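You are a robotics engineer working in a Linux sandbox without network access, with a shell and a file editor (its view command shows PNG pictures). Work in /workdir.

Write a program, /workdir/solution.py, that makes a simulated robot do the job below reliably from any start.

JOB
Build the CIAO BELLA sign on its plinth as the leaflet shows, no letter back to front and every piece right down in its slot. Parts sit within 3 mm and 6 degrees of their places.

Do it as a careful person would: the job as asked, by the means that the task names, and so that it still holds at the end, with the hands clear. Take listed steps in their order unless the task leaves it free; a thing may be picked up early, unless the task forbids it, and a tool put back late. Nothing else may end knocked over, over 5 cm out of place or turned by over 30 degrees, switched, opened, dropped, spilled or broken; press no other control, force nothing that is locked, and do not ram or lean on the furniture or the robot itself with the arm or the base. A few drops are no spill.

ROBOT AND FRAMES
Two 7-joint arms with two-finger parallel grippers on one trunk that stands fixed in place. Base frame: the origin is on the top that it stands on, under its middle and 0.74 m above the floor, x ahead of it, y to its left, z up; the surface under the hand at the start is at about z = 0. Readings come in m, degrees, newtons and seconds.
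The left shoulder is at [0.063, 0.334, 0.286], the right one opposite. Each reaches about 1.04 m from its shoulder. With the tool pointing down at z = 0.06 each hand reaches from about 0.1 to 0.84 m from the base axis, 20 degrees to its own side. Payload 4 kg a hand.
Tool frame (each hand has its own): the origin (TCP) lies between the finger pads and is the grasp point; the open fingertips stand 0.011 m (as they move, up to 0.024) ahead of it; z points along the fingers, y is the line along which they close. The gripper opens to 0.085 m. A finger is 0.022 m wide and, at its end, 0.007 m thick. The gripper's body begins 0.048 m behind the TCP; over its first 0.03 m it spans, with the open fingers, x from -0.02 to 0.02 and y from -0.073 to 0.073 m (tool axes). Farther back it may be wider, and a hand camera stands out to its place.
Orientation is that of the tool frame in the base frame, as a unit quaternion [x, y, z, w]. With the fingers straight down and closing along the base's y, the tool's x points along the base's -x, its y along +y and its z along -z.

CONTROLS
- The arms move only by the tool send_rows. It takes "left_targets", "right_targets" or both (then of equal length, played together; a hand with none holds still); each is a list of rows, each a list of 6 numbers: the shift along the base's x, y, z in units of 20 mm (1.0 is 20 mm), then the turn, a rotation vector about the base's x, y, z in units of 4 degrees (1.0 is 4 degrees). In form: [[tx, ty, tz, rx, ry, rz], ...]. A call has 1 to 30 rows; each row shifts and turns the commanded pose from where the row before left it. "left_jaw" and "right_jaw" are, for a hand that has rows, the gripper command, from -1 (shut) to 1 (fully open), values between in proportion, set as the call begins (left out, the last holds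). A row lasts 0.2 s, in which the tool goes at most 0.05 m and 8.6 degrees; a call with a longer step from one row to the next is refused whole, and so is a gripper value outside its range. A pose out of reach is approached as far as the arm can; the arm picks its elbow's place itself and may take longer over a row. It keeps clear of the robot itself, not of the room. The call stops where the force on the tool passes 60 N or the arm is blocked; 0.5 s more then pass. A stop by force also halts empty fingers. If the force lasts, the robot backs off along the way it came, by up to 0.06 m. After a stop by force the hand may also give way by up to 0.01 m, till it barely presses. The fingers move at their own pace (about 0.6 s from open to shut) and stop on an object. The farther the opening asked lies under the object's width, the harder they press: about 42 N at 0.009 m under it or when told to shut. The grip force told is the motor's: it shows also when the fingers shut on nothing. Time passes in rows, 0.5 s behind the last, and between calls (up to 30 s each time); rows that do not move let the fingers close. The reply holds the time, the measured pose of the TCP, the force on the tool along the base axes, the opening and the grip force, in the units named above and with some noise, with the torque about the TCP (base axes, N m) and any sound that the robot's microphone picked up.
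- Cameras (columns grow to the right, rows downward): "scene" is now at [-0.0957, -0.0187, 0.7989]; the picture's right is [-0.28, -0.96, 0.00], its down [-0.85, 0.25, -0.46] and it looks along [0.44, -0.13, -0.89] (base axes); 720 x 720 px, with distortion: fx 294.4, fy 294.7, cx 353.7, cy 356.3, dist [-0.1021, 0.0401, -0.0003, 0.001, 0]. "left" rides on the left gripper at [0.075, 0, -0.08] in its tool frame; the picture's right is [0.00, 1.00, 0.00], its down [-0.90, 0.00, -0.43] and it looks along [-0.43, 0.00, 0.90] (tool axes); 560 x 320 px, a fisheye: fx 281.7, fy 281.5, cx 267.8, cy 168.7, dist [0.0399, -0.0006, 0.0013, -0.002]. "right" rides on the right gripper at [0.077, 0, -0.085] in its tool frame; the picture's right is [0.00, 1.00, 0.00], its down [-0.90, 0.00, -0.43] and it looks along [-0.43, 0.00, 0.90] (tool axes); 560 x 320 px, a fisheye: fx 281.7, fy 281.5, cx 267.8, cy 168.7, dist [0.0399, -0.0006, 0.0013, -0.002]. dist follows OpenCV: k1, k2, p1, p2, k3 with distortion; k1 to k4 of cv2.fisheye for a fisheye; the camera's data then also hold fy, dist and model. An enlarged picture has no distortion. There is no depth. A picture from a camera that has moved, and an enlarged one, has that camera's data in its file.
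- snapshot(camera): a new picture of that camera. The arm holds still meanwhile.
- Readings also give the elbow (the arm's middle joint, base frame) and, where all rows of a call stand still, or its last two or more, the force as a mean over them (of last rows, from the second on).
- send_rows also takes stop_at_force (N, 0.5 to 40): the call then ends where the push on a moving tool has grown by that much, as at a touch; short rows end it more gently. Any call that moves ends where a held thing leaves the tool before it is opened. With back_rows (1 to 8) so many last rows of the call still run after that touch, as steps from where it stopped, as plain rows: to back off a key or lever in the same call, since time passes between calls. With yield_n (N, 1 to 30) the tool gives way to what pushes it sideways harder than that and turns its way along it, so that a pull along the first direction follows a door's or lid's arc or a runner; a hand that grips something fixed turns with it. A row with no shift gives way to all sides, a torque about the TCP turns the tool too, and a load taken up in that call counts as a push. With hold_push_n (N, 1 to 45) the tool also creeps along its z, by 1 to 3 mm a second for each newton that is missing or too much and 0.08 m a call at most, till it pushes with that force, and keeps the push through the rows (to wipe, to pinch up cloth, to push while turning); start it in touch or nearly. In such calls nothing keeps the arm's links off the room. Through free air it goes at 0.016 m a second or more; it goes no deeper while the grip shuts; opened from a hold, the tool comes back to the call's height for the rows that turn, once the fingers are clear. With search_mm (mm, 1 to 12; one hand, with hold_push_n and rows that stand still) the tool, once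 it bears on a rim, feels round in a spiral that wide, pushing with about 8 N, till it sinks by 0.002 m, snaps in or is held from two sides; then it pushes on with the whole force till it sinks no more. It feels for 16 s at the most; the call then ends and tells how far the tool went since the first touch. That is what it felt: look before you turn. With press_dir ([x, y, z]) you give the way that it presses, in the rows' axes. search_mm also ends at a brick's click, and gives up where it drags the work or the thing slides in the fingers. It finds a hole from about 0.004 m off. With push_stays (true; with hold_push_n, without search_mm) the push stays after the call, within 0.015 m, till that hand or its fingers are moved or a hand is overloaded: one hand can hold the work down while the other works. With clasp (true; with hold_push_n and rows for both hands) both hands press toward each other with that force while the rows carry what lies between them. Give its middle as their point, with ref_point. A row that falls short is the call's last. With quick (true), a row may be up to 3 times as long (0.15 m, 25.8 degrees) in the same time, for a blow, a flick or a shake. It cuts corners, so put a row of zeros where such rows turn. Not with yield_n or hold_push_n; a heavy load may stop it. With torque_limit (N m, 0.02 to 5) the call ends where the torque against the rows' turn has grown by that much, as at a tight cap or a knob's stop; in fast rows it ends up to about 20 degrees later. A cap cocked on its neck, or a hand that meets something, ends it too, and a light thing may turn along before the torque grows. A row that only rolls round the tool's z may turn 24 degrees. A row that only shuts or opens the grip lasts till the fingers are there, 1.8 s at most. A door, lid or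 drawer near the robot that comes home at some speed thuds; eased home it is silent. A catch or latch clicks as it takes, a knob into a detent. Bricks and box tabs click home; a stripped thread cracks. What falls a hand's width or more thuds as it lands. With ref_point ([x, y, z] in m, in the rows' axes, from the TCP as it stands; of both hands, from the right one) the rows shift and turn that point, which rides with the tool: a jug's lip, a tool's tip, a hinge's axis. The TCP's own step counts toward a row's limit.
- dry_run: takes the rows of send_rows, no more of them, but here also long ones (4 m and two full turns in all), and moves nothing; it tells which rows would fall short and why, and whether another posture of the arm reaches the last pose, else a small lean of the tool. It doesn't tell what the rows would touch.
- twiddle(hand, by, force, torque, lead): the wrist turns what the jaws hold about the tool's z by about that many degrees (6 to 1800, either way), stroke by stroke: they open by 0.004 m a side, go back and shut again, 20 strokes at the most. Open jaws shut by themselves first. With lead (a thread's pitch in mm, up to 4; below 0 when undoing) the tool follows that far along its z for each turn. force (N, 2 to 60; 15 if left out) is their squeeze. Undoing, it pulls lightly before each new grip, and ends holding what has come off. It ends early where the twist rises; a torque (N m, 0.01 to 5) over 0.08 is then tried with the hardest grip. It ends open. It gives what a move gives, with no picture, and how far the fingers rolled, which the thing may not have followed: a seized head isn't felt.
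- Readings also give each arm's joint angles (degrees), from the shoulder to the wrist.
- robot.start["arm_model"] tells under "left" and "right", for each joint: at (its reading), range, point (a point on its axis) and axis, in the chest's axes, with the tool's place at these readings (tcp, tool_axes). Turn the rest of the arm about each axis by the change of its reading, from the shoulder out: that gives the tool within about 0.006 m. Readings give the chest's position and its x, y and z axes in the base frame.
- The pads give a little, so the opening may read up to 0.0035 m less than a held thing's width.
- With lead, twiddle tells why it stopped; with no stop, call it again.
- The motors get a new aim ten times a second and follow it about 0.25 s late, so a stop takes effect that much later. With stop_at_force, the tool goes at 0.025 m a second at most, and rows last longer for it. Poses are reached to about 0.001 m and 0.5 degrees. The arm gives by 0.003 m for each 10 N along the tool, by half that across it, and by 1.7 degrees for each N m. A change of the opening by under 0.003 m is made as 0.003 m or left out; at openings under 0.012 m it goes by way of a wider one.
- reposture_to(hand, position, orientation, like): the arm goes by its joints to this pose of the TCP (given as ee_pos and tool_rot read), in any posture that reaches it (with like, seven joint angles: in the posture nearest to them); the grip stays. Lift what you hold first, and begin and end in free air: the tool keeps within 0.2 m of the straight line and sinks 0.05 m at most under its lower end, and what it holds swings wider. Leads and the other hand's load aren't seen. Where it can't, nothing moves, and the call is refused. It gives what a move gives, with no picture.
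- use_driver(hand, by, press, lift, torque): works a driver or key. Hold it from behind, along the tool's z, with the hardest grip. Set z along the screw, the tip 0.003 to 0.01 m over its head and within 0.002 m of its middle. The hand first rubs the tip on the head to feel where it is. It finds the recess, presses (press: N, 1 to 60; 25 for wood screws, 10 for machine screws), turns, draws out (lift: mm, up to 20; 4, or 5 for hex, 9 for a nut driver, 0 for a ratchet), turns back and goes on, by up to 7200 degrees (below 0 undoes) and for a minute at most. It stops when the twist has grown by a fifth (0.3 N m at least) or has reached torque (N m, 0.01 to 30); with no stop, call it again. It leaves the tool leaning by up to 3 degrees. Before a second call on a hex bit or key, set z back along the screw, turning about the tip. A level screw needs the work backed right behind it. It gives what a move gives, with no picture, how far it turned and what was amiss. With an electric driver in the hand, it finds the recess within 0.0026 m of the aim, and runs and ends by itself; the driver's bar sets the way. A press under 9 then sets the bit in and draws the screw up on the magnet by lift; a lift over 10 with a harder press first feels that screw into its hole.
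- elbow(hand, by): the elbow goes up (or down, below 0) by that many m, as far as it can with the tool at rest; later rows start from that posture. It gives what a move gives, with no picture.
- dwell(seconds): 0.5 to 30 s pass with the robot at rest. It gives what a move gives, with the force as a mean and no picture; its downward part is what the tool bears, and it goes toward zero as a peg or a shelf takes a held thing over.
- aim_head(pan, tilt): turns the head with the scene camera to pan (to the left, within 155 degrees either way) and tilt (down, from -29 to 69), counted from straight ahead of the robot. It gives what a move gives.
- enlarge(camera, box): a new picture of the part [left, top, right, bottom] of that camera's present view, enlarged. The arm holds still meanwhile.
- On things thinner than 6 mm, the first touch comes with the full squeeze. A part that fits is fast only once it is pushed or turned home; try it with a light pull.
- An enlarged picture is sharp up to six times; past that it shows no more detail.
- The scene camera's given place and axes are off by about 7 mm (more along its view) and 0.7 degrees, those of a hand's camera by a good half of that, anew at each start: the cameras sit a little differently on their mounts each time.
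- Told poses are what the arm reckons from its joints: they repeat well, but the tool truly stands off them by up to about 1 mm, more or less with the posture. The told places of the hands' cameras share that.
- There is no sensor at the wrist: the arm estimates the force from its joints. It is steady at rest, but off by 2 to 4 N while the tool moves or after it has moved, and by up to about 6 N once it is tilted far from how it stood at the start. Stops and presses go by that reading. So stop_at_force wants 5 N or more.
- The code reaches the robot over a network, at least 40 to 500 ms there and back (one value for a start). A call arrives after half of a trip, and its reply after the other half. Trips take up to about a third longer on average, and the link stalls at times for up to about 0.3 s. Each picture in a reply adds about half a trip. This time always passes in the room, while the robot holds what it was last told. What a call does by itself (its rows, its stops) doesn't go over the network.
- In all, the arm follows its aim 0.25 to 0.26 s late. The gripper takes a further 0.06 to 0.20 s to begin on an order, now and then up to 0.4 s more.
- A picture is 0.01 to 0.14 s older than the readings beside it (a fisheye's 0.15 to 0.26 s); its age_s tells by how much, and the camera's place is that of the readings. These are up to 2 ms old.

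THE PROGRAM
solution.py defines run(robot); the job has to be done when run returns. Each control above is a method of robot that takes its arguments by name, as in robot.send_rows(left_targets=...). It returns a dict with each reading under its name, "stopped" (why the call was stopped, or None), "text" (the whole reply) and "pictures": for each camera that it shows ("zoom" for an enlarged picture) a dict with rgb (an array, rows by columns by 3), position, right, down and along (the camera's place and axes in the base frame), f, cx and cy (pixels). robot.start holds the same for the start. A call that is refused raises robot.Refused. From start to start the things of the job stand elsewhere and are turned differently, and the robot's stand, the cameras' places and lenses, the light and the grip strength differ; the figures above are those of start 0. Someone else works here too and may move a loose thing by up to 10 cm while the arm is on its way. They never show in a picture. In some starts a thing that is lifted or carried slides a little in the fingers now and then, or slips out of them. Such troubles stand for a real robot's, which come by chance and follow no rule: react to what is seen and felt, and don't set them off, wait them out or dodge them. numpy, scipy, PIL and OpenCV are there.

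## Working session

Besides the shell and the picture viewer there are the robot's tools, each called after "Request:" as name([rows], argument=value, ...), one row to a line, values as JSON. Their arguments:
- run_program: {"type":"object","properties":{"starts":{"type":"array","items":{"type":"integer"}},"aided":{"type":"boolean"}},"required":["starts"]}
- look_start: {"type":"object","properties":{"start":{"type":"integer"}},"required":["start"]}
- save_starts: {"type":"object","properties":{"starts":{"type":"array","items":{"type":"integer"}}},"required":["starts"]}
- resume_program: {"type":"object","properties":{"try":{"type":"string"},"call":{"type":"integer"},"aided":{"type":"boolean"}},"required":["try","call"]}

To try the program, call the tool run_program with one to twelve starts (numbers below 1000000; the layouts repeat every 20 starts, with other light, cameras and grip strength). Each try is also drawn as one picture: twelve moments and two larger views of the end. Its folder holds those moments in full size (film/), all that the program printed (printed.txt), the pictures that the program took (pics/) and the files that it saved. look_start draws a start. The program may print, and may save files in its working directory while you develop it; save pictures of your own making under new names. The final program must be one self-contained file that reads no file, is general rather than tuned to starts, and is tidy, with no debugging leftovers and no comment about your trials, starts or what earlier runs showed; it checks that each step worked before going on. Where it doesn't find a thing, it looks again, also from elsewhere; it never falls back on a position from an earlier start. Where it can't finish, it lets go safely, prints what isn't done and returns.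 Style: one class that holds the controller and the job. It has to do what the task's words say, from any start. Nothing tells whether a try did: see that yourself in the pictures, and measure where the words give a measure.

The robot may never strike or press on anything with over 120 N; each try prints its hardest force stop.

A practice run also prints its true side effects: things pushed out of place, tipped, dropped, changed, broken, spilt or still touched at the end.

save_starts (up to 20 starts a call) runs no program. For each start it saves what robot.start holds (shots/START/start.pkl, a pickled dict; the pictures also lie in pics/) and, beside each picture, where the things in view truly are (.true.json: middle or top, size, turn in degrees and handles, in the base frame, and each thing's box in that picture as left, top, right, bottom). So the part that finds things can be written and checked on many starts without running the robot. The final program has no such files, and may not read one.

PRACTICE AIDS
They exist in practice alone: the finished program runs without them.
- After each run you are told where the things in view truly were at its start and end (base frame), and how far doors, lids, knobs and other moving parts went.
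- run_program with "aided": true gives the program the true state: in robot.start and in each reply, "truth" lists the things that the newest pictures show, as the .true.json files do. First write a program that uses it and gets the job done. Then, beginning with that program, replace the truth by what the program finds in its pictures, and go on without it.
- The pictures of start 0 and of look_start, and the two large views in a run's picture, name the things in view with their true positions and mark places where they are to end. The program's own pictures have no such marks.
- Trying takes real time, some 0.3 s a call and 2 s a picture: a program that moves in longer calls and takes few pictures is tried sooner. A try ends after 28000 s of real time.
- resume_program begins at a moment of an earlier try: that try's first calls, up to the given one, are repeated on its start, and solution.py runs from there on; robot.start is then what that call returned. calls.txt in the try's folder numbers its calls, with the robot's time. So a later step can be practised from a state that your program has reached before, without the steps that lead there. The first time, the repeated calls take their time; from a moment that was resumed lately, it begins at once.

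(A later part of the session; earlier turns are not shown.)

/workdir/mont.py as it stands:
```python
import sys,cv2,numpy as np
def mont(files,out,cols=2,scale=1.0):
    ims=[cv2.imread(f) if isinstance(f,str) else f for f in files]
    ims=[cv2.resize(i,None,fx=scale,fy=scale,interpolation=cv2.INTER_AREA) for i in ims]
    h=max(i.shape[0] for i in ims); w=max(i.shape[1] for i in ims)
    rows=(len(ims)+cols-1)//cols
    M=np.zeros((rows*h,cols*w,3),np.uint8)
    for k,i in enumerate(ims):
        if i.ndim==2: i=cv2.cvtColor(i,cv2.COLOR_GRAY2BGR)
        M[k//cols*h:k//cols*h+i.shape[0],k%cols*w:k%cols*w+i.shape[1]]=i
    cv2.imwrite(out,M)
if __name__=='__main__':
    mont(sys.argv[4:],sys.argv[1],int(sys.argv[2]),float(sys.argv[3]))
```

```bash
cd /workdir && cat src/c_vision.py
```

```text
    # ------------------------------------------------------------------ pictures

    def look(self, camera, points=None):
        """An undistorted picture that just takes in some points, or all that a camera sees."""
        lens = self.lens[camera]
        size = np.array(lens["rgb"].shape[1::-1])
        low, high = np.zeros(2), size
        if points is not None:
            told = told_pose(lens) if camera == "scene" else self.tool(camera) @ self.camera_mount[camera]
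            local = moved(inv(told @ self.camera_error[camera].pose), points)
            angle = np.arctan2(norm(local[:, :2], axis=1, keepdims=True), local[:, 2:]).clip(0, 1.1)
            off_axis = angle if lens["model"] == "fisheye" else np.tan(angle)
            off_axis *= 1 + lens["dist"][0] * off_axis ** 2 + lens["dist"][1] * off_axis ** 4
            pixels = unit(local[:, :2]) * off_axis * lens["f"] + (lens["cx"], lens["cy"])
            half = np.minimum(max(np.ptp(pixels, axis=0).max(), size[0] / 6), size) / 2
            middle = np.clip((pixels.min(axis=0) + pixels.max(axis=0)) / 2, half, size - half)
            low, high = middle - half, middle + half
        picture = self.robot.enlarge(camera=camera, box=[int(v) for v in (*low, *high)])["pictures"]["zoom"]
        if camera == "scene":
            self.lens[camera] = lens | {key: picture[key] for key in ("position", "right", "down", "along")}
        rgb = cv2.GaussianBlur(picture["rgb"].astype(np.float32), (0, 0), 0.8)
        return SimpleNamespace(
            camera=camera, told=told_pose(picture), error=estimate(np.eye(4), error(0.4, 0.06)),
            f=picture["f"], centre=np.array([picture["cx"], picture["cy"]]), rgb=rgb,
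            grey=grown((rgb.min(axis=2) > 0.7 * rgb.max(axis=2) - 6).astype(np.uint8), 1),
            solids=self.robot_solids(camera))

    def robot_solids(self, camera):
        """What of the robot may stand in a camera's way."""
        solids = self.trunk_solids()
        for hand in HANDS:
            gripper = hand_solids(self.opening(hand))[:12 if hand == camera else None]
            solids += self.arm_solids(hand, self.joints(hand)) + placed(self.tool(hand), gripper)
        return solids

    def eye(self, view):
        """The pose of the camera that took a picture, as far as it is known."""
        return view.told @ self.camera_error[view.camera].pose @ view.error.pose

    def project(self, view, points):
        return to_pixels(view, moved(inv(self.eye(view)), points))

    def at_height(self, view, pixels, height):
        """The points at a height that pixels show."""
        eye = self.eye(view)
        rays = to_rays(view, pixels) @ eye[:3, :3].T
        return eye[:3, 3] + rays * (height - eye[2, 3]) / np.minimum(rays[..., 2:], -1e-3)

    def in_sight(self, view, points, pieces=()):
        """Which points are in a picture, behind neither the robot, the plinth, the leaflet nor
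        one of the given pieces. The robot has no colour, so it is not where the picture has."""
        pixels, eye = self.project(view, points), self.eye(view)[:3, 3]
        seen = np.all((pixels > 3) & (pixels < len(view.rgb) - 4), axis=1)
        columns, rows = pixels.clip(0, len(view.rgb) - 1).round().astype(int).T
        grey = seen & (view.grey[rows, columns] > 0)
        seen[grey] = ~hidden(view.solids, points[grey], eye)
        things = [(pose, half, -0.001) for pose, half, _ in self.thing_solids(pieces)]
        return seen & ~hidden(things, points, eye) if things else seen

    # ------------------------------------------------------------------ fitting poses to edges

    def visible_edges(self, view, thing):
        """The edge points of a thing that a picture should show, and which are on its outline."""
        edges = thing.model.edges
        sight = unit(moved(inv(thing.pose), self.eye(view)[:3, 3]) - edges.point)
        first, second = (np.sum(normal * sight, axis=1) > 0 for normal in (edges.first, edges.second))
        keep = (first != second) | (first & (np.sum(edges.first * edges.second, axis=1) < 0.8))
        keep &= np.abs(np.sum(edges.along * sight, axis=1)) < 0.96
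        if thing.model.relief is not None:
            march = edges.point[:, None] + sight[:, None] * np.arange(1.5, 70, 1.5)[:, None] * MM
            keep &= ~inside(thing.model.relief, march).any(axis=1)
        others = [piece for piece in self.pieces if piece is not thing]
        keep[keep] = self.in_sight(view, moved(thing.pose, edges.point[keep]), others)
        return subset(SimpleNamespace(**vars(edges), outline=first != second), keep)

    def match_edges(self, view, thing, reach):
        """Seeks each edge point of a thing across its edge, within a reach (m). A point that is
        found gets the plane through the camera and the edge as seen."""
        edges = self.visible_edges(view, thing)
        if len(edges.point) == 0:
            return SimpleNamespace(point=edges.point, plane=edges.point, found=edges.outline, pixel=0)
        to_camera = inv(self.eye(view)) @ thing.pose
        pixels, ahead, away = (to_pixels(view, moved(to_camera, edges.point + 1e-4 * step))
                               for step in (0, edges.along, edges.away))
        along = unit(ahead - pixels)
        across = along[:, ::-1] * (1, -1)
        across *= np.where(np.sum(across * (away - pixels), axis=1) < 0, -1, 1)[:, None]
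        pixel = np.median(moved(to_camera, edges.point)[:, 2]) / view.f
        stride = max(0.5, reach / pixel / 24)
        count, margin = int(max(reach / pixel, 2) / stride), int(np.ceil(2 / stride)) + 1
        offsets = np.arange(-count - margin, count + margin + 1) * stride
        line = pixels[:, None] + across[:, None] * offsets[:, None]
        profile = sum(sampled(view.rgb, line + side * along[:, None]) for side in (-1.5, 0, 1.5)) / 3
        slope = gaussian_filter1d(profile, 1.5, axis=1, order=1)[:, margin:-margin]
        inner, outer = profile[:, :-2 * margin], profile[:, 2 * margin:]
        if thing.colour == "white":
            pale = ramp(inner.min(axis=2) / (inner.max(axis=2) + 1), 0.5, 0.62)
            strength = np.maximum(-slope[..., 2], 0) * pale
            contrast = pale * (inner - outer)[..., 2] / (inner[..., 2] + 20)
        else:
            share = colour_share(profile, thing.colour)
            own, beyond = share[:, :-2 * margin], share[:, 2 * margin:]
            fitting = own * np.where(edges.outline[:, None], 1 - 0.75 * beyond, beyond)
            strength = norm(slope, axis=2) * fitting
            contrast = fitting * norm(inner - outer, axis=2) / (norm(inner, axis=2) + 30)
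        rows = np.arange(len(pixels))
        best = np.argmax(strength * (1 - 0.5 * np.linspace(-1, 1, 2 * count + 1) ** 2), axis=1)
        sharpness = -slope[..., 2] if thing.colour == "white" else norm(slope, axis=2)
        for _ in range(3):
            nearby = np.clip(best[:, None] + (-1, 0, 1), 0, 2 * count)
            best = nearby[rows, np.argmax(sharpness[rows[:, None], nearby], axis=1)]
        before, peak, after = (sharpness[rows, np.clip(best + i, 0, 2 * count)] for i in (-1, 0, 1))
        offset = best - count + 0.5 * (after - before) / np.maximum(2 * peak - before - after, 1e-6)
        seen = pixels + across * np.clip(offset, -count, count)[:, None] * stride
        return SimpleNamespace(
            point=edges.point, plane=unit(np.cross(to_rays(view, seen), to_rays(view, seen + along))),
            found=(contrast[rows, best] > 0.035) & (best > 0) & (best < 2 * count), pixel=pixel)

    def fit(self, sightings, free, reaches):
        """Corrects the free estimates till the things lie on their edges in the pictures.
        Sightings are (view, thing); the reaches (mm) say how far edges are sought in turn."""
        columns = {id(item): slice(6 * i, 6 * i + 6) for i, item in enumerate(free)}
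        for reach in np.array(reaches) * MM:
            matches = [self.match_edges(view, thing, reach) for view, thing in sightings]
            for tolerance in reach * np.array([0.8, 0.4, 0.25]):
                rows = [block_diag(*(item.weight for item in free))]
                misses = [item.weight @ to_twist(inv(item.prior) @ item.pose) for item in free]
                for (view, thing), match in zip(sightings, matches):
                    to_camera = inv(self.eye(view)) @ thing.pose
                    own, plane = match.point[match.found], match.plane[match.found]
                    seen, normal = moved(to_camera, own), plane @ to_camera[:3, :3]
                    miss = np.sum(seen * plane, axis=1)
                    noise = np.hypot(0.7 * match.pixel, 0.4 * MM)
                    weight = 1 / noise / (1 + (miss / max(tolerance, 0.7 * noise)) ** 2)
                    by_camera = -np.hstack([plane, np.cross(seen, plane)])
                    block = np.zeros((len(miss), 6 * len(free)))
                    for item, slope in ((thing, np.hstack([normal, np.cross(own, normal)])),
                                        (view.error, by_camera),
                                        (self.camera_error[view.camera], by_camera)):
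                        if id(item) in columns:
                            block[:, columns[id(item)]] = slope
                    rows.append(block * weight[:, None])
                    misses.append(miss * weight)
                rows = np.vstack(rows)
                steps = np.linalg.solve(rows.T @ rows, -rows.T @ np.concatenate(misses))
                for item, step in zip(free, steps.reshape(-1, 6)):
                    item.pose = item.pose @ from_twist(step)

    def agreement(self, view, thing):
        """The share of a thing's visible edge points that lie on an edge in a picture."""
        match = self.match_edges(view, thing, 1.2 * MM)
        miss = np.sum(moved(inv(self.eye(view)) @ thing.pose, match.point) * match.plane, axis=1)
        return np.sum(match.found & (np.abs(miss) < 0.5 * MM + 0.5 * match.pixel)) / max(len(miss), 25)

    # ------------------------------------------------------------------ the table, plinth and leaflet

    def from_above(self, view, image, xs, ys, height):
        """An image laid out over the points of a level grid, with NaN where they are hidden."""
        grid = np.stack(np.broadcast_arrays(xs[:, None], ys, height), axis=-1)
        coarse = grid[1::3, 1::3]
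        seen = self.in_sight(view, coarse.reshape(-1, 3)).reshape(coarse.shape[:2])
        seen = cv2.resize(seen.astype(np.uint8), grid.shape[1::-1], interpolation=cv2.INTER_NEAREST)
        return np.where(seen, sampled(image, self.project(view, grid), np.nan), np.nan)

    def best_place(self, view, pairs, low, high, headings, cell, taken=()):
        """The pose on the table, between two corners, at which the first point of each pair looks
        whiter than the second, and the share of pairs for which it does."""
        pad = int(norm(pairs[..., :2], axis=-1).max() / cell) + 2
        counts = (np.subtract(high, low) / cell).astype(int) + 1
        xs, ys = (start + np.arange(-pad, count + pad) * cell for start, count in zip(low, counts))
        whiteness = np.log(view.rgb.min(axis=2) + 10)
        pairs = pairs.round(4)
        layers = {z: self.from_above(view, whiteness, xs, ys, z + 0.0005) for z in set(pairs[..., 2].flat)}
        places = np.stack(np.broadcast_arrays(xs[pad:-pad, None], ys[pad:-pad], 0), axis=-1)
        vacant = np.all([norm(places - pose[:3, 3], axis=2) > 0.125 for pose in taken], axis=0)
        best = (-np.inf, None)
        for angle in headings:
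            score = np.zeros(counts, np.float32)
            cells = np.rint(moved(turn("z", angle), pairs)[..., :2] / cell).astype(int) + pad
            for pair, heights in zip(cells, pairs[..., 2]):
                white, dark = (layers[z][i:i + counts[0], j:j + counts[1]]
                               for (i, j), z in zip(pair, heights))
                score += cv2.patchNaNs(white - dark, 0).clip(-0.2, 0.4)
            score = cv2.GaussianBlur(score, (0, 0), 0.8) * vacant
            i, j = np.unravel_index(np.argmax(score), counts)
            if score[i, j] > best[0]:
                best = (score[i, j], shift(*places[i, j]) @ turn("z", angle))
        return best[1], best[0] / 0.4 / len(pairs)

    def find_table(self, view):
        """How far the wooden top reaches ahead and to either side."""
        xs, ys = np.arange(0.1, 1.1, 0.01), np.arange(-1.2, 1.2, 0.01)
        wood = self.from_above(view, colour_share(view.rgb, "wood"), xs, ys, 0.001)

        def first_bare(rows, places):
            bare = np.nansum(rows, axis=1) < 0.15 * np.sum(np.isfinite(rows), axis=1)
            runs = np.flatnonzero(np.convolve(bare, np.ones(4), "valid") == 4)
            return places[runs[0] if len(runs) else -1]

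        left, right = (first_bare(wood[5:50].T[side], ys[side])
                       for side in (np.s_[120:], np.s_[120::-1]))
        far = first_bare(wood[:, (ys > right) & (ys < left)], xs)
        return SimpleNamespace(far=far, left=left, right=right)

    def anywhere(self, view, pairs, headings, cell, taken=()):
        low, high = (0.05, self.table.right + 0.05), (self.table.far - 0.1, self.table.left - 0.05)
        return self.best_place(view, pairs, low, high, headings, cell, taken)

    def find_plinth(self, view):
        """Seeks the plinth all over the table. Returns whether it was found."""
        before, self.plinth = self.plinth, None
        model = plinth_model()
        pose, score = self.anywhere(view, model.pairs, np.arange(-136, -43, 2), 0.003)
        found = estimate(pose, error((10, 10, 1), (0.2, 0.2, 3)), model=model, colour="white")
        self.plinth = found if score > 0.3 else before
        return self.plinth is found

    def find_leaflet(self, view):
        self.leaflet = None
        pose, score = self.anywhere(view, leaflet_pairs(), np.arange(-130, -49, 2), 0.004)
        self.leaflet = pose if score > 0.15 else None

    def find_holders(self, view):
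        self.holders = []
        for _ in range(2):
            pose, score = self.anywhere(view, holder_pairs(), np.arange(-180, 0, 4), 0.004, self.holders)
            if score > 0.15:
                self.holders.append(pose)

    def support(self, point):
        """The height of the surface under a point."""
        solids = self.holder_solids() + placed(self.plinth.pose, self.plinth.model.solids)
        return max([0] + [pose[2, 3] + half[2] for pose, half, _ in solids
                          if np.all(np.abs(moved(inv(pose), point)[:2]) < half[:2])])

    # ------------------------------------------------------------------ the pieces

    def window(self, view, spot, colour, pixel, ignore=None):
        """The part of a picture round a spot, at a given size of pixel (m): where it has a colour
        that no known piece accounts for, and where something else may stand in front."""
        size, eye = int(0.18 / pixel), self.eye(view)
        local = moved(inv(eye), spot)
        f = local[2] / pixel
        part = SimpleNamespace(f=f, centre=size / 2 - local[:2] / pixel, size=size, eye=eye)
        rays = to_rays(part, np.stack(np.meshgrid(*[np.arange(size)] * 2), axis=-1))
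        rgb = sampled(view.rgb, to_pixels(view, rays))
        coarse = moved(eye, rays[2::4, 2::4] * local[2])
        coarse = self.raised(coarse, eye[:3, 3], spot[2])
        seen = self.in_sight(view, coarse.reshape(-1, 3)).reshape(coarse.shape[:2]).astype(np.uint8)
        blocked = 1 - cv2.resize(seen, (size, size), interpolation=cv2.INTER_NEAREST)
        for other in set(PIECE_COLOURS) - {colour}:
            blocked |= grown((colour_share(rgb, other) > 0.5).astype(np.uint8), 1)
        for piece in self.pieces:
            if piece is not ignore and norm(piece.pose[:3, 3] - spot) < 0.25:
                blocked |= grown(silhouette(piece.model, inv(eye) @ piece.pose, part, size), 1)
        part.open = (1 - blocked).astype(np.float32)
        part.colour = colour_share(rgb, colour) * part.open
        return part

    @staticmethod
    def raised(points, eye, height):
        """Points drawn toward the eye till they are not under a height."""
        share = np.clip((height - points[..., 2:]) / (eye[2] - points[..., 2:]), 0, 1)
        return points + share * (eye - points)

    def misfit(self, view, piece):
        """The pixels that speak against a piece being where it is thought to be, as a share of
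        those that it should cover, and how much of it is in sight."""
        part = self.window(view, moved(piece.pose, piece.model.middle), piece.colour, 0.7 * MM, piece)
        shape = silhouette(piece.model, inv(part.eye) @ piece.pose, part, part.size)
        hull = cv2.fillConvexPoly(np.zeros_like(shape), cv2.convexHull(cv2.findNonZero(shape)), 1)
        lacking = np.sum((1 - grown(1 - shape, 1)) * (part.open - part.colour))
        spilt = np.sum((grown(hull, 5) - grown(shape, 1)) * part.colour)
        shown = np.sum(shape * part.open)
        return (lacking + spilt) / (shown + 1), shown / shape.sum()

    def judge(self, view, piece):
        """Notes how much a picture speaks against a piece, and how much of it the picture shows."""
        misfit, piece.shown = self.misfit(view, piece)
        piece.doubt = misfit + 0.5 * (1 - self.agreement(view, piece))

    def matches(self, view, spot, colour, shape, stances):
        """Slides the silhouettes of a shape over the picture round a spot. Returns (score, pose)
        for each stance, which gives a piece's turn and height."""
        model = self.models[shape]
        part = self.window(view, spot, colour, 1.5 * MM)
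        pixel, border, results = self.project(view, spot), 24, []
        for stance in stances:
            middle = moved(stance, model.middle)
            pose = shift(*self.at_height(view, pixel, middle[2]) - middle) @ stance
            drawn = silhouette(model, inv(part.eye) @ pose, part, part.size)[border:-border, border:-border]
            score = (cv2.matchTemplate(part.colour, (2.5 * drawn - 0.5 * grown(drawn, 3)).astype(np.float32),
                                       cv2.TM_CCORR)
                     - cv2.matchTemplate(part.open, drawn.astype(np.float32), cv2.TM_CCORR))
            _, best, _, place = cv2.minMaxLoc(score)
            there = pixel + (np.array(place) - border) * view.f / part.f
            results.append((best, shift(*self.at_height(view, there, middle[2]) - middle) @ stance))
        return results

    def recognise(self, view, spot, colour, stances, expected_error):
        """The pieces that a patch of colour might be, fitted to a picture, likeliest first."""
        candidates = []
        for shape in sorted({kind.split()[1] for kind, _, _ in LEAFLET_ORDER if kind.startswith(colour)}):
            model, taken = self.models[shape], []
            for score, pose in sorted(self.matches(view, spot, colour, shape, stances(model)),
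                                      key=lambda match: -match[0]):
                if len(taken) < 3 and all(self.turned(model, pose, other) > 40 for other in taken):
                    taken.append(pose)
                    candidates.append((score, estimate(
                        pose, expected_error, model.middle, kind=f"{colour} {shape}", colour=colour,
                        model=model, slot=None, grip=None, sure=False)))
        candidates.sort(key=lambda candidate: -candidate[0])
        pieces = [piece for score, piece in candidates[:7] if score > 0.55 * candidates[0][0]]
        for piece in pieces:
            self.fit([(view, piece)], [piece], (4, 3, 2, 1.2))
            self.judge(view, piece)
        return sorted(pieces, key=lambda piece: piece.doubt)

    @staticmethod
    def turned(model, a, b):
        """The angle between two poses of a piece, which may look the same from behind."""
        return min(apart(a, b @ turn("z", flip))[1] for flip in (0, 180)[:1 + model.symmetric])
```

```bash
cd /workdir && cat src/d_search.py
```

```text
    # ------------------------------------------------------------------ taking stock

    def patches(self, view):
        """The (colour, spot) of patches on the table that no known piece accounts for."""
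        size, eye = len(view.rgb), self.eye(view)
        unexplained = np.ones((size, size), np.uint8)
        for piece in self.pieces:
            depth = moved(inv(eye), piece.pose[:3, 3])[2]
            if depth > 0.08:
                shape = silhouette(piece.model, inv(eye) @ piece.pose, view, size)
                unexplained[grown(shape, int(4 * MM * view.f / depth) + 2) > 0] = 0
        for colour in PIECE_COLOURS:
            mask = unexplained * (colour_share(view.rgb, colour) > 0.6)
            count, labels, stats, _ = cv2.connectedComponentsWithStats(mask)
            thickness = cv2.distanceTransform(mask, cv2.DIST_L2, 3)
            for label in np.flatnonzero(stats[1:, cv2.CC_STAT_AREA] > 15) + 1:
                core = np.unravel_index(np.argmax(thickness * (labels == label)), mask.shape)
                ray = [self.at_height(view, np.array(core[::-1]), z) for z in np.arange(0.13, 0.02, -0.01)]
                spot = next(point for point in ray if point[2] < self.support(point) + 0.035)
                pixel = moved(inv(eye), spot)[2] / view.f
                if (stats[label, cv2.CC_STAT_AREA] * pixel ** 2 > 150 * MM ** 2
                        and thickness[core] * pixel > 3.5 * MM and pixel < 4 * MM
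                        and -0.06 < spot[0] < self.table.far and self.table.right < spot[1] < self.table.left
                        and self.in_sight(view, spot[None])[0]):
                    yield colour, spot

    def identify(self, view, spot, colour):
        """Adds the piece that a patch of colour most likely is: upright, or else fallen."""
        def upright(model):
            seat = TAB if colour == "yellow" else HOLDER_TOP
            return [shift(z=max(seat, self.support(spot))) @ turn("z", angle)
                    for angle in range(0, 180 if model.symmetric else 360, 15)]

        def lying(model):
            return [shift(z=self.support(spot) + 0.009) @ turn("z", angle) @ turn("x", side)
                    for angle in range(0, 360, 15) for side in (90, -90)[:2 - model.symmetric]]

        candidates = self.recognise(view, spot, colour, upright, error((10, 10, 3), (0.3, 0.3, 15)))
        if not candidates or candidates[0].doubt > SURE_DOUBT:
            candidates += self.recognise(view, spot, colour, lying, error((10, 3, 10), (5, 15, 5)))
        if not candidates:
            return
        best = min(candidates, key=lambda piece: piece.doubt)
        rivals = [piece.doubt for piece in candidates
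                  if piece.kind != best.kind or self.turned(best.model, piece.pose, best.pose) > 25]
        best.sure = best.doubt < min([SURE_DOUBT] + [doubt - 0.07 for doubt in rivals]) and best.shown > 0.6
        same = self.loose(best.kind)
        if best.sure and same and not self.missing()[best.kind]:
            self.forget(same[0])
        self.pieces.append(best)

    def scan(self, wide):
        """Compares a wide picture with the pieces known: forgets those that are gone, and takes
        a closer look at whatever is new."""
        for piece in list(self.pieces):
            if piece.grip is None and self.in_sight(wide, self.middle(piece)[None])[0]:
                misfit, shown = self.misfit(wide, piece)
                if misfit > 0.5 and shown > 0.4:
                    self.forget(piece)
        tried, close = [], None
        for _ in range(2 * len(LEAFLET_ORDER)):
            fresh = ((colour, spot) for colour, spot in self.patches(wide)
                     if all(norm(spot - other) > 0.025 for other in tried))
            colour, spot = next(fresh, (None, None))
            if colour is None:
                return
            tried.append(spot)
            if close is None or np.any(np.abs(self.project(close, ball(spot, 0.05)) / len(close.rgb) - 0.5) > 0.5):
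                close = self.look(wide.camera, ball(spot, 0.11))
            self.identify(close, spot, colour)

    @staticmethod
    def middle(piece):
        return moved(piece.pose, piece.model.middle)

    def forget(self, piece):
        self.pieces = [other for other in self.pieces if other is not piece]

    def loose(self, kind):
        return [piece for piece in self.pieces if piece.kind == kind and piece.sure and piece.slot is None]

    def missing(self):
        return (Counter(kind for kind, _, _ in LEAFLET_ORDER)
                - Counter(piece.kind for piece in self.pieces if piece.sure))

    def vantages(self, hand, target, azimuth):
        """Postures from which a hand's camera sees a point, from as near to a side as may be."""
        obstacles, blocking = self.obstacles(hand), self.trunk_solids() + self.thing_solids([])
        for aside, elevation, distance in itertools.product(
                (0, 25, -25, 50, -50), (55, 68, 40), (0.24, 0.33)):
            camera = (shift(*target) @ turn("z", azimuth + aside - 90) @ turn("x", 90 + elevation)
                      @ shift(z=-distance))
            pose = camera @ inv(self.camera_mount[hand])
            joints = self.posture(hand, pose)
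            if (joints is not None and self.clearance(hand, pose, self.opening(hand), obstacles) > 0.02
                    and not hidden(blocking, target[None], camera[:3, 3])[0]):
                yield joints

    def go_and_see(self, hands, target, azimuths):
        """Brings a hand's camera to where it sees a point. Returns the hand, or None."""
        for hand, azimuth in itertools.product(hands, azimuths):
            if any(self.send(hand, joints) for joints in itertools.islice(self.vantages(hand, target, azimuth), 3)):
                return hand
        return None

    def inspect(self, target, azimuths, piece=None):
        """Looks round a point with the nearer hand, afresh at a piece that is in doubt."""
        hand = self.go_and_see(HANDS if target[1] > 0 else HANDS[::-1], target, azimuths)
        if hand:
            self.forget(piece)
            self.scan(self.look(hand, ball(target, 0.16)))

    def survey(self):
        """Looks over the table with the scene camera while both arms are out of the way."""
        require(all([self.rest(hand) for hand in HANDS]), "an arm could not get out of the way")
        if self.table is None:
            self.table = self.find_table(self.look("scene"))
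        wide = self.look("scene", [(x, y, 0) for x in (0, self.table.far)
                                   for y in (self.table.left, self.table.right)])
        if self.plinth is None or self.agreement(wide, self.plinth) < 0.5:
            require(self.find_plinth(wide), "the plinth is not in sight")
            self.fit([(wide, self.plinth)], [self.plinth], (6, 4, 3))
            self.carry_along()
        self.find_leaflet(wide)
        self.find_holders(wide)
        return wide

    def carry_along(self):
        """Keeps the pieces that are in their slots with the plinth."""
        for piece in self.pieces:
            if piece.slot:
                piece.pose = self.plinth.pose @ slot_pose(*piece.slot)

    def calibrate(self):
        """Learns how the cameras truly sit from pictures of the plinth taken from several sides."""
        corners = moved(self.plinth.pose, skin(self.plinth.model.solids, 1))
        views = [self.look("scene", corners * 1.2 - corners.mean(axis=0) * 0.2)]
        self.fit([(views[0], self.plinth)], [self.plinth], (5, 3, 2, 1.2))
        for hand in HANDS:
            for x, azimuths in ((0.05, (-35, 35)), (-0.06, (-90, 90)), (0, (-145, 145))):
                target = moved(self.plinth.pose, (x, 0, 0.1))
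                if self.go_and_see([hand], target, np.add(azimuths, heading(self.plinth.pose))):
                    views.append(self.look(hand, ball(target, 0.15)))
                    self.register(views[-1])
        views = [view for view in views if self.agreement(view, self.plinth) > 0.5]
        require({view.camera for view in views} == set(self.camera_error), "a camera does not see the plinth")
        expect(self.plinth, self.plinth.pose, error((15, 15, 0.5), (0.1, 0.1, 3)))
        self.fit([(view, self.plinth) for view in views],
                 [self.plinth, *self.camera_error.values(), *(view.error for view in views)], (3, 2, 1.5, 1))

    def register(self, view):
        """Shifts a picture's own error so that it shows the plinth where that is thought to be."""
        plinth, self.plinth = self.plinth, None
        middle = plinth.pose[:2, 3]
        pose, _ = self.best_place(view, plinth.model.pairs, middle - 0.028, middle + 0.028,
                                  heading(plinth.pose) + np.arange(-3, 4), 0.002)
        self.plinth = estimate(pose, error(8, 1), model=plinth.model, colour="white")
        self.fit([(view, self.plinth)], [self.plinth], (5, 4, 3, 2, 1.2))
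        view.error.pose = inv(self.eye(view)) @ plinth.pose @ inv(self.plinth.pose) @ self.eye(view)
        self.plinth = plinth

    def take_stock(self, kinds):
        """Finds where the pieces are, and looks from elsewhere for any of some kinds that lack."""
        def lacking():
            return any(self.missing()[kind] for kind in kinds)

        self.scan(self.survey())
        for hand in HANDS:
            if lacking():
                self.scan(self.look(hand))
        for aside in (20, -35, 90):
            for piece in [piece for piece in self.pieces if not piece.sure]:
                if lacking() and any(piece is known for known in self.pieces):
                    self.inspect(self.middle(piece), heading(piece.pose) + aside + np.array([90, -90]), piece)
        for x, y in itertools.product((0.1, 0.42), np.linspace(self.table.left - 0.15, self.table.right + 0.15, 5)):
            if lacking():
                self.inspect(np.array([x, y, 0.11]), (0, 90, -90) if x < 0.3 else (180, 90, -90))
```

```bash
cd /workdir && cat src/e_plan.py src/f_job.py
```

```text
    # ------------------------------------------------------------------ choosing a grasp

    @staticmethod
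    def face_grasps(model):
        """Tool poses in a piece's frame that pinch its two faces."""
        for tilt, flip in itertools.product((0, 12, -12, 22, -22, 32, -32, 42, -42, 52, -52), (0, 180)):
            pose = (shift(*model.pinch) @ turn("z", flip) @ turn("y", tilt) @ turn("x", 180)
                    @ shift(z=-PINCH))
            yield SimpleNamespace(pose=pose, width=THICKNESS, cost=abs(tilt) / (30 if tilt > 0 else 20))

    @staticmethod
    def end_grasps(model):
        """Tool poses in a piece's frame that pinch its two ends, slanting from a face."""
        height, width = model.ends
        for side, tilt, flip in itertools.product((-1, 1), (35, 45, 55), (90, -90)):
            pose = (shift(0, side * 0.004, height) @ turn("x", -side * tilt) @ turn("z", flip)
                    @ turn("x", 180) @ shift(z=-0.017))
            yield SimpleNamespace(pose=pose, width=width, cost=3 + abs(tilt - 45) / 30)

    def stroke_cost(self, hand, low, opening, obstacles):
        """What it costs to work at a pose and rise from it: little where gaps and joints have
        room to spare, and without bound where they have none."""
        poses = [shift(z=z) @ low for z in np.array([0, 0.25, 0.55, 1]) * ARRIVAL]
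        postures = [self.posture(hand, pose) for pose in poses]
        if any(joints is None for joints in postures):
            return np.inf
        gap = min(self.clearance(hand, pose, opening, obstacles) for pose in poses)
        spare = np.minimum(postures - JOINT_LOW, JOINT_HIGH - postures)[:, [0, 1, 3, 4, 5, 6]].min()
        reach = norm((low[:3, 3] - self.arms[hand].shoulder)[:2])
        return np.inf if gap < 0.002 else 2 * ramp(gap, 0.008, 0.002) + ramp(spare, 15, 0) + reach

    def holds(self, piece, poses, grasps, spare_opening):
        """The ways in which a hand can hold a piece in one of some (cost, pose), cheapest first."""
        holds = []
        for hand in HANDS:
            obstacles = self.obstacles(hand, without=piece)
            for grasp, (cost, pose) in itertools.product(grasps, poses):
                cost += grasp.cost + self.stroke_cost(hand, pose @ grasp.pose, grasp.width + spare_opening, obstacles)
                if cost < np.inf:
                    holds.append(SimpleNamespace(cost=cost, hand=hand, grasp=grasp, pose=pose))
        return sorted(holds, key=lambda hold: hold.cost)

    def seats(self, piece, pose, slot):
        """The (cost, pose) in which a piece reads properly in a slot. One that looks the same
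        from behind had better keep the face that it shows to the robot."""
        seat = self.plinth.pose @ slot_pose(*slot)
        if not piece.model.symmetric:
            return [(0, seat)]
        return [(4 * (option[:3, 0] @ pose[:3, 0] < 0 and lean(pose) < 10), option)
                for option in (seat, seat @ turn("z", 180))]

    def free_spots(self, piece):
        """Places on the bare table where a piece can stand, those with most room first."""
        others = [other for other in self.pieces if other is not piece]
        solids = stacked(self.thing_solids(others) + self.holder_solids() + self.trunk_solids())
        spots = np.array(list(itertools.product(
            np.arange(0.14, self.table.far - 0.2, 0.04),
            np.arange(self.table.right + 0.1, self.table.left - 0.1, 0.04), [TAB])))
        room = np.minimum(distances(solids, spots).min(axis=0), 0.09)
        taken = []
        for spot in spots[np.argsort(0.1 * norm(spots - (0.3, 0, TAB), axis=1) - room)]:
            if distances(solids, spot[None]).min() > 0.05 and all(norm(spot - other) > 0.07 for other in taken):
                taken.append(spot)
        return taken

    def plans(self, piece, slot):
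        """Ways to get a piece into a slot, cheapest first. Where no one grasp suits both ends,
        a plan leads to a spot on the table from which another grasp does."""
        def plan(cost, pick, pose, slot):
            return SimpleNamespace(cost=cost, piece=piece, hand=pick.hand, grasp=pick.grasp, pose=pose, slot=slot)

        faces = list(self.face_grasps(piece.model))
        picks = self.holds(piece, [(0, piece.pose)], faces, APPROACH_SPARE)
        puts = self.holds(piece, self.seats(piece, piece.pose, slot), faces, RELEASE_SPARE)
        plans = [plan(pick.cost + put.cost - put.grasp.cost, pick, put.pose, slot)
                 for pick, put in itertools.product(picks, puts)
                 if pick.hand == put.hand and pick.grasp is put.grasp]
        if min((plan.cost for plan in plans), default=np.inf) > 5.5:
            picks += self.holds(piece, [(0, piece.pose)], list(self.end_grasps(piece.model)), APPROACH_SPARE)
            obstacles = {hand: self.obstacles(hand, without=piece) for hand in HANDS}

            def cheapest(holds, pose):
                costs = ((hold.cost + self.stroke_cost(hold.hand, pose @ hold.grasp.pose,
                                                       hold.grasp.width + APPROACH_SPARE, obstacles[hold.hand]), hold)
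                         for hold in holds[:8])
                return next((pair for pair in costs if pair[0] < np.inf), (np.inf, None))

            for count, spot in enumerate(self.free_spots(piece)):
                if count >= 4 and any(plan.slot is None for plan in plans):
                    break
                for angle in range(0, 360, 30):
                    pose = shift(*spot) @ turn("z", angle)
                    first, pick = cheapest(picks, pose)
                    second, put = cheapest(puts, pose) if pick else (np.inf, None)
                    if put:
                        turned = piece.model.symmetric and pose[:3, 0] @ put.pose[:3, 0] < 0.2
                        plans.append(plan(first + second + 3 * turned, pick, pose, None))
        return sorted(plans, key=lambda plan: plan.cost)

    # ------------------------------------------------------------------ handling a piece

    def sight_loose(self, hand, piece):
        """Measures a loose piece with a hand's camera, and makes sure that it is still there."""
        view = self.look(hand, ball(self.middle(piece), 0.065))
        upright = lean(piece.pose) < 3
        expect(piece, piece.pose, error((6, 6, 2), (0.2, 0.2, 6)) if upright else error(5, 4), piece.model.middle)
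        self.fit([(view, piece)], [piece], (6, 4, 3, 2, 1.2))
        self.judge(view, piece)
        if piece.doubt > LOST_DOUBT:
            self.forget(piece)
        require(piece.doubt <= LOST_DOUBT, f"the {piece.kind} is not where it was")

    def sight_held(self, hand, slot=None):
        """Measures how a piece sits in the fingers, and where the plinth is from there."""
        piece, tool = self.held[hand], self.tool(hand)
        across = np.abs(piece.grip[1, :3]) > 0.7
        expect(piece, tool @ piece.grip, error(np.where(across, 0.4, 4), np.where(across, 5, 0.3)),
               inv(piece.grip)[:3, 3])
        around = ball(self.middle(piece), 0.055)
        things = [piece]
        if slot:
            around = np.vstack([around, ball((self.plinth.pose @ slot_pose(*slot))[:3, 3], 0.06)])
            expect(self.plinth, self.plinth.pose, error((3, 3, 1), (0.2, 0.2, 1)), slot_pose(*slot)[:3, 3])
            things.append(self.plinth)
        view, overview = self.look(hand, around), self.look("scene", around)
        expect(overview.error, np.eye(4), error(2, 0.1))
        self.fit([(view, thing) for thing in things], things, (6, 4, 3, 2))
        self.fit([(overview, thing) for thing in things], [overview.error], (4, 3, 2))
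        self.fit(list(itertools.product((view, overview), things)), things + [overview.error], (2, 1.5, 1))
        self.judge(view, piece)
        require(piece.doubt <= LOST_DOUBT, f"the {piece.kind} does not sit in the fingers as it should")
        piece.grip = inv(tool) @ piece.pose
        if slot:
            require(max(self.agreement(picture, self.plinth) for picture in (view, overview)) > 0.5,
                    "the plinth is not where it was")
            self.carry_along()

    def is_holding(self, hand, width):
        return abs(self.opening(hand) - width + 0.001) < 0.0035

    def take(self, plan):
        """Grips a piece and lifts it straight up."""
        hand, piece, grasp = plan.hand, plan.piece, plan.grasp
        self.sight_loose(hand, piece)
        self.slide(hand, shift(z=APPROACH) @ piece.pose @ grasp.pose)
        require(not self.slide(hand, piece.pose @ grasp.pose, stop_at_force=10),
                f"the fingers met something over the {piece.kind}")
        self.sight_loose(hand, piece)
        require(apart(self.aim[hand], piece.pose @ grasp.pose)[0] < 0.005, f"the {piece.kind} has moved")
        self.follow(hand, [piece.pose @ grasp.pose] * 2)
        self.set_opening(hand, 0)
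        require(self.is_holding(hand, grasp.width), f"the fingers did not close on the {piece.kind}")
        self.held[hand], piece.grip, piece.slot = piece, inv(grasp.pose), None
        start = self.aim[hand]
        stopped = self.follow(hand, [shift(z=z) @ start for z in (0.003, 0.009, 0.018, 0.03, 0.05, 0.07, 0.085)])
        require(not stopped and self.is_holding(hand, grasp.width), f"the {piece.kind} did not come along")

    def carry(self, plan, pose):
        """Takes a held piece to a pose, high over its place."""
        hand, piece = plan.hand, plan.piece
        goal = self.posture(hand, pose @ plan.grasp.pose)
        arrived = goal is not None and self.travel(hand, goal)
        require(self.is_holding(hand, plan.grasp.width), f"the {piece.kind} slipped out of the fingers")
        require(arrived, f"there was no clear way for the {piece.kind}")

    def let_go(self, hand, width):
        """Opens the fingers a little and rises from the piece."""
        piece = self.held[hand]
        self.set_opening(hand, width + RELEASE_SPARE)
        self.held[hand], piece.grip = None, None
        self.slide(hand, shift(z=APPROACH) @ self.aim[hand], 0.015)

    def insert(self, plan):
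        """Sets a held piece right down into its slot. Returns whether it went in."""
        hand, piece = plan.hand, plan.piece
        facing = inv(self.plinth.pose @ slot_pose(*plan.slot)) @ plan.pose
        facing = turn("z", 180 * (facing[0, 0] < 0))

        def over(height):
            return shift(z=height) @ self.plinth.pose @ slot_pose(*plan.slot) @ facing @ inv(piece.grip)

        self.sight_held(hand, plan.slot)
        for _ in range(3):
            level = self.aim[hand][2, 3] - over(0)[2, 3]
            path = self.line(self.aim[hand], over(max(level, HOVER))) + self.line(over(max(level, HOVER)), over(HOVER), 0.02)
            require(not self.follow(hand, path), f"the {piece.kind} met something on its way down")
            grip = piece.grip
            self.sight_held(hand, plan.slot)
            if apart(self.tool(hand), over(HOVER))[0] < 0.002 and apart(grip, piece.grip)[1] < 1:
                break
        self.slide(hand, over(TAB + 0.003), 0.01)
        self.settle(hand, over(TAB + 0.003))
        down = shift(z=-TAB - 0.005) @ self.aim[hand]
        self.slide(hand, down, 0.004, stop_at_force=6)
        if self.tool(hand)[2, 3] - over(0)[2, 3] > 0.003:
            self.follow(hand, [self.aim[hand]] * 3, hold_push_n=12, search_mm=3)
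        else:
            self.follow(hand, [self.aim[hand]] * 3, hold_push_n=10)
        self.sight_held(hand, plan.slot)
        if self.is_seated(piece, plan.slot):
            return True
        self.slide(hand, shift(z=HOVER) @ self.aim[hand], 0.01)
        return False

    def settle(self, hand, pose):
        """Nudges the tool till its reading is level with a pose to a fraction of a millimetre."""
        for _ in range(3):
            off = (pose - self.tool(hand))[:2, 3]
            if norm(off) < 0.25 * MM:
                return
            self.follow(hand, [shift(*off) @ self.aim[hand]])

    def is_seated(self, piece, slot):
        seat = self.plinth.pose @ slot_pose(*slot)
        return apart(seat, piece.pose)[0] < 0.002 and self.turned(piece.model, seat, piece.pose) < 3

    def stand(self, plan):
        """Stands a held piece on its tab on the table."""
        hand, piece = plan.hand, plan.piece
        self.sight_held(hand)
        tool = plan.pose @ inv(piece.grip)
        self.slide(hand, shift(z=ARRIVAL) @ tool)
        self.slide(hand, shift(z=0.035) @ tool)
        self.slide(hand, shift(z=-0.004) @ tool, 0.005, stop_at_force=5)
        require(self.tool(hand)[2, 3] - tool[2, 3] < 0.004, f"the {piece.kind} met something over the table")
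        piece.pose = plan.pose

    # ------------------------------------------------------------------ the job

    def move_piece(self, kind, slot):
        """Takes a piece of a kind into a slot, or one stage toward it."""
        self.take_stock([kind])
        require(self.loose(kind), f"no {kind} is in sight")
        plans = sorted((plan for piece in self.loose(kind) for plan in self.plans(piece, slot)),
                       key=lambda plan: plan.cost)
        plan = next((plan for plan in plans[:6] if self.approach(plan)), None)
        require(plan, f"no hand can get at the {kind}")
        self.take(plan)
        self.carry(plan, shift(z=ARRIVAL) @ plan.pose)
        if plan.slot:
            require(any(self.insert(plan) for _ in range(3)), f"the {kind} does not go into its slot")
        else:
            self.stand(plan)
        plan.piece.slot = plan.slot
        self.let_go(plan.hand, plan.grasp.width)

    def approach(self, plan):
        """Brings a hand over its grasp. Returns whether it is there and can go down to it."""
        pose = plan.piece.pose @ plan.grasp.pose
        goal = self.posture(plan.hand, shift(z=APPROACH) @ pose)
        return (goal is not None and self.send(plan.hand, goal, plan.grasp.width + APPROACH_SPARE)
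                and self.in_reach(plan.hand, [pose]))

    def is_filled(self, slot):
        return any(piece.slot == slot for piece in self.pieces)

    def free_hands(self):
        for hand in HANDS:
            piece = self.held[hand]
            if piece is not None:
                self.forget(piece)
                self.held[hand] = None
            self.slide(hand, shift(z=max(0, 0.2 - self.aim[hand][2, 3])) @ self.aim[hand])

    def get_ready(self):
        """Clears the view, and learns the lie of the table and how the cameras sit."""
        self.robot.aim_head(pan=0, tilt=65)
        for hand in HANDS:
            self.slide(hand, shift(z=max(0, 0.35 - self.aim[hand][2, 3])) @ self.aim[hand])
        for hand in HANDS:
            self.rest(hand)
        self.survey()
        self.calibrate()
        self.take_stock([kind for kind, _, _ in LEAFLET_ORDER])

    def build(self):
        self.get_ready()
        for kind, *slot in LEAFLET_ORDER:
            for _ in range(5):
                if self.is_filled(tuple(slot)):
                    break
                try:
                    self.move_piece(kind, tuple(slot))
                except (RuntimeError, self.robot.Refused) as trouble:
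                    print(f"Setback: {trouble}.")
                    self.free_hands()
        self.scan(self.survey())
        for kind, *slot in LEAFLET_ORDER:
            if not self.is_filled(tuple(slot)):
                print(f"Not done: the {kind} is not in slot {slot[1] + 1} of the {slot[0]} step.")


def run(robot):
    SignBuilder(robot).build()
```

```bash
cd /workdir && cat dev/harness.py dev/off.py dev/x_survey.py dev/v_cal.py; ls runs; ls shots/0 shots/0/pics
```

```text
# ---------------------------------------------------------------- development harness
import pickle as _pk, time as _time, os as _os, copy as _copy, functools as _ft, traceback as _tb
np.set_printoptions(precision=3, suppress=True, linewidth=170)
_os.makedirs('dbg', exist_ok=True)
_S = SimpleNamespace(b=None, n=0, t0=_time.time(), calls=0, cpu0=_time.process_time())
def _log(*a): print('[%d %.0fs]' % (_S.calls, _S.b.state.get('clock', 0)), *a, flush=True)
def _p(pose): return '(%.1f %.1f %.1f h%.1f l%.1f)' % (*(pose[:3, 3] * 1e3), heading(pose), lean(pose))
def _pc(p): return '%s%s %s d%.2f s%.2f' % (p.kind, '' if p.sure else '?', _p(p.pose), getattr(p, 'doubt', -1), getattr(p, 'shown', -1))
class _Robot:
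    def __init__(s, r): s._r = r; s.start = r.start; s.Refused = r.Refused
    def __getattr__(s, name):
        def call(**k):
            _S.calls += 1
            try: r = getattr(s._r, name)(**k)
            except s.Refused as e: _log('REFUSED', name, e); raise
            if name == 'dry_run' and 'fall short' in r['text']: _log('dry', r['text'][:260])
            if r.get('stopped'): _log('stop:', r['stopped'][:110])
            if 'truth' in r: _S.truth = r['truth']
            return r
        return call
def _dump(b, tag, **more):
    _S.n += 1
    d = {k: v for k, v in vars(b).items() if k not in ('robot', 'skins', 'models', 'lens', 'state', 'arms')}
    d['state'] = {k: v for k, v in b.state.items() if k != 'pictures'}
    models = {id(m): s for s, m in b.models.items()}
    class P(_pk.Pickler):
        def persistent_id(s, o):
            if id(o) in models: return ('model', models[id(o)])
            if isinstance(o, np.ndarray) and o.ndim == 3 and id(o) in _S.rgb: return ('rgb', _S.rgb[id(o)][0])
            for v in _S.views:
                if o is v.grey: return ('grey', _S.rgb[id(v.rgb)][0])
    with open('dbg/%03d_%s.pkl' % (_S.n, tag), 'wb') as f: P(f).dump((d, more))
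_S.rgb = {}
def _wrap(name):
    def deco(f):
        old = getattr(SignBuilder, name)
        setattr(SignBuilder, name, lambda self, *a, **k: f(self, _ft.partial(old, self, *a, **k), *a, **k))
    return deco
@_wrap('look')
def _(b, go, *a, **k):
    v = go(); v.call = _S.calls; name = 'v%03d' % _S.calls
    cv2.imwrite('dbg/%s.png' % name, v.rgb[..., ::-1].round().astype(np.uint8))
    _S.rgb[id(v.rgb)] = (name, v.rgb); _S.views = getattr(_S, 'views', [])[-11:] + [v]
    for key in [k for k in _S.rgb if not any(id(w.rgb) == k for w in _S.views)]: del _S.rgb[key]
    _dump(b, 'look%03d' % _S.calls, view=v, truth=getattr(_S, 'truth', None))
    return v
@_wrap('recognise')
def _(b, go, view, spot, colour, *a):
    r = go(); _log('  rec', view.camera, view.call, spot, ' | '.join('%s h%.0f d%.2f' % (p.kind, heading(p.pose), p.doubt) for p in r[:3])); return r
@_wrap('identify')
def _(b, go, *a):
    go(); _log('  +', _pc(b.pieces[-1]) if b.pieces else None)
@_wrap('forget')
def _(b, go, p):
    if p is not None: _log('  forget', _pc(p))
    go()
@_wrap('anywhere')
def _(b, go, view, pairs, *a):
    r = go(); _S.any = getattr(_S, 'any', []) + ['%s %.2f' % (_p(r[0]), r[1])]; return r
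@_wrap('survey')
def _(b, go):
    _S.any = []
    try: return go()
    finally: _log('survey', *_S.any)
@_wrap('calibrate')
def _(b, go):
    _log('table', b.table, 'plinth', _p(b.plinth.pose)); go()
    _log('calibrated', _p(b.plinth.pose), *['%s %s' % (c, to_twist(e.pose) * 1e3) for c, e in b.camera_error.items()])
    V = _S.views[-7:]; _log('   ', *['%s %.2f %s' % (v.camera[0], b.agreement(v, b.plinth), (to_twist(v.error.pose) * 1e3).round(1)) for v in V]); _dump(b, 'cal', views=V)
@_wrap('approach')
def _(b, go, plan):
    r = go(); _log('APPROACH', r, _pc(plan.piece), plan.hand, 'tilt %.0f w%.0f cost %.1f' % (-np.degrees(np.arcsin((plan.piece.pose @ plan.grasp.pose)[2, 0])), plan.grasp.width * 1e3, plan.cost), plan.slot or _p(plan.pose), b.joints(plan.hand).round()); return r
@_wrap('travel')
def _(b, go, hand, goal, *a):
    r = go()
    if not r: _log('travel failed', hand, goal.round(), b.joints(hand).round(), _p(b.tool(hand)))
    return r
@_wrap('reposture')
def _(b, go, hand, goal):
    q = b.joints(hand); r = go(); _log('reposture', hand, r, q.round(), '->', goal.round()); return r
@_wrap('sight_loose')
def _(b, go, hand, piece):
    old = piece.pose
    try: go()
    finally: _log('  loose', _pc(piece), 'moved', (to_twist(inv(old) @ piece.pose)[:3] * 1e3).round(1)); _dump(b, 'loose', piece=piece, views=_S.views[-1:])
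@_wrap('sight_held')
def _(b, go, hand, slot=None, *a):
    piece = b.held[hand]; old = piece.grip; pl = b.plinth.pose
    try: return go()
    finally:
        d = to_twist(inv(old) @ inv(b.tool(hand)) @ piece.pose); t = ''
        if slot:
            e = to_twist(inv(b.plinth.pose @ slot_pose(*slot)) @ piece.pose)
            t = 'in slot %s plinth moved %s agree %s' % (_p(inv(b.plinth.pose @ slot_pose(*slot)) @ piece.pose), (to_twist(inv(pl @ slot_pose(*slot)) @ b.plinth.pose @ slot_pose(*slot))[:3] * 1e3).round(1), np.round([b.agreement(v, b.plinth) for v in _S.views[-2:]], 2))
        _log('  held d%.2f slid' % getattr(piece, 'doubt', -1), (d[:3] * 1e3).round(1), np.degrees(d[3:]).round(1), t); _dump(b, 'held', piece=piece, views=_S.views[-2:], slot=slot, hand=hand)
@_wrap('follow')
def _(b, go, hand, path, opening=None, **o):
    t = b.state['clock']; r = go()
    if o or opening == 0 or getattr(_S, 'verbose', 0): _log('  follow', o, 'off', ((b.tool(hand) - path[-1])[:3, 3] * 1e3).round(1), 'F', b.state[hand + '_ft_force'], 'w', b.opening(hand), b.state[hand + '_finger_force'], '%.1fs' % (b.state['clock'] - t))
    return r
@_wrap('settle')
def _(b, go, hand, pose):
    e = ((b.tool(hand) - pose)[:3, 3] * 1e3).round(1); go(); _log('  settle', e, ((b.tool(hand) - pose)[:3, 3] * 1e3).round(1))
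def experiment(b): b.build()
def run(robot):
    b = _S.b = SignBuilder(_Robot(robot))
    try: experiment(b)
    except Exception: print(_tb.format_exc()[-900:])
    _log('real %.0f s, cpu %.0f s' % (_time.time() - _S.t0, _time.process_time() - _S.cpu0))
import sys,pickle,json,time
sys.path[:0]=['/workdir','/workdir/dev']
from sol import *
from mont import mont
np.set_printoptions(precision=3,suppress=True,linewidth=160)
class Fake:
    class Refused(Exception): pass
    def __init__(s,start): s.start=start
    def dry_run(s,**k): return {'text':'every row is in reach'}
def builder(n): return SignBuilder(Fake(pickle.load(open(f'/workdir/shots/{n%20}/start.pkl','rb'))))
def truth(n):
    T={}
    for c in ['scene','left','right']:
        for t in json.load(open(f'/workdir/shots/{n%20}/pics/000_{c}.true.json'))['things']: T[(t['name'],tuple(t['centre']))]=t
    return list(T.values())
def kind_of(t):
    w=t['name'].split()
    return 'yellow lemon' if 'lemon' in w else f'{w[0]} {w[1].upper()}' if w[-1]=='letter' else None
def true_pieces(b,T):
    out=[]
    for t in T:
        k=kind_of(t)
        if k:
            pose=shift(*t['centre'][:2],t['foot_top_z'][0]+TAB)@turn('z',t['yaw'])
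            out.append(estimate(pose,error((3,3,1),(.3,.3,3)),kind=k,colour=k.split()[0],model=b.models[k.split()[1]],slot=None,grip=None,sure=True))
    return out
def as_view(p,camera=None):
    return SimpleNamespace(camera=camera or p['cam'],told=told_pose(p),error=estimate(np.eye(4),error(.4,.06)),f=p['f'],centre=np.array([p['cx'],p['cy']]),solids=[box(np.eye(4),(5,5,5),(6,6,6))],rgb=cv2.GaussianBlur(p['rgb'].astype(np.float32),(0,0),.8),grey=np.ones(p['rgb'].shape[:2]))
def load_png(f,camera):
    p=json.load(open(f[:-4]+'.json')); p['rgb']=cv2.imread(f)[...,::-1]; return as_view(p,camera)
def overlay(b,view,things,text='',zoom=1):
    im=np.ascontiguousarray(view.rgb[...,::-1]).clip(0,255).astype(np.uint8)
    im=cv2.resize(im,None,fx=zoom,fy=zoom,interpolation=cv2.INTER_CUBIC)
    for th in things:
        m=b.match_edges(view,th,1.2*MM)
        if not len(m.point): continue
        miss=np.sum(moved(inv(b.eye(view))@th.pose,m.point)*m.plane,axis=1)
        for u,f,e in zip(b.project(view,moved(th.pose,m.point)),m.found,miss):
            cv2.circle(im,tuple(int(v) for v in np.rint(((u+.5)*zoom-.5)*8)),10,(0,0,255) if not f else (0,255,0) if abs(e)<.3*MM+.3*m.pixel else (0,255,255),-1,cv2.LINE_AA,3)
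    for i,t in enumerate(text.split('\n')): cv2.putText(im,t,(5,20+20*i),0,.6,(255,255,255),2)
    return im
def true_world(n):
    b=builder(n); T=truth(n)
    pl=[t for t in T if 'plinth' in t['name']][0]
    b.plinth=estimate(shift(*pl['centre'][:2])@turn('z',pl['yaw']),error((10,10,1),(.3,.3,3)),model=plinth_model(),colour='white')
    lf=[t for t in T if 'leaflet' in t['name']][0]
    b.leaflet=shift(*lf['centre'][:2])@turn('z',lf['yaw'])@shift(y=-.0965)
    x,y=pl['centre'][:2]
    b.table=SimpleNamespace(far=x+.457,left=y+.63,right=y-.63)
    b.pieces=true_pieces(b,T)
    b.holders=[shift(*t['centre'][:2])@turn('z',t['yaw']) for t in T if 'holder' in t['name']]
    return b

def load(f):
    import os,re
    n=int(re.search(r'start(\d+)',f).group(1)); b=builder(n)
    class U(pickle.Unpickler):
        def persistent_load(s,pid):
            if pid[0]=='model': return b.models[pid[1]]
            rgb=cv2.imread(os.path.dirname(f)+'/'+pid[1]+'.png')[...,::-1].astype(np.float32)
            return rgb if pid[0]=='rgb' else grown((rgb.min(axis=2) > 0.7 * rgb.max(axis=2) - 6).astype(np.uint8), 1)
    d,more=U(open(f,'rb')).load(); vars(b).update(d)
    return b,SimpleNamespace(**more)
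def experiment(b):
    b.get_ready()
    b.look('scene', moved(b.leaflet @ turn('x', -LEAFLET_LEAN), [(-.21, 0, 0), (.21, 0, 0), (-.21, 0, .3), (.21, 0, .3)]))
    _log('missing', b.missing()); _dump(b, 'end')
from off import *
import glob
b,m=load(glob.glob(sys.argv[1]+'/dbg/*_cal.pkl')[0])
mont([cv2.resize(overlay(b,v,[b.plinth],v.camera),(560,560)) for v in m.views],'pics/a.png',4,.85)
002_start1
003_start1
004_start6
005_start9
006_start9
007_start29
007_start9
008_start0
008_start6
009_start0
009_start6
shots/0:
pics
start.pkl

shots/0/pics:
000_left.json
000_left.png
000_left.true.json
000_right.json
000_right.png
000_right.true.json
000_scene.json
000_scene.png
000_scene.true.json
```

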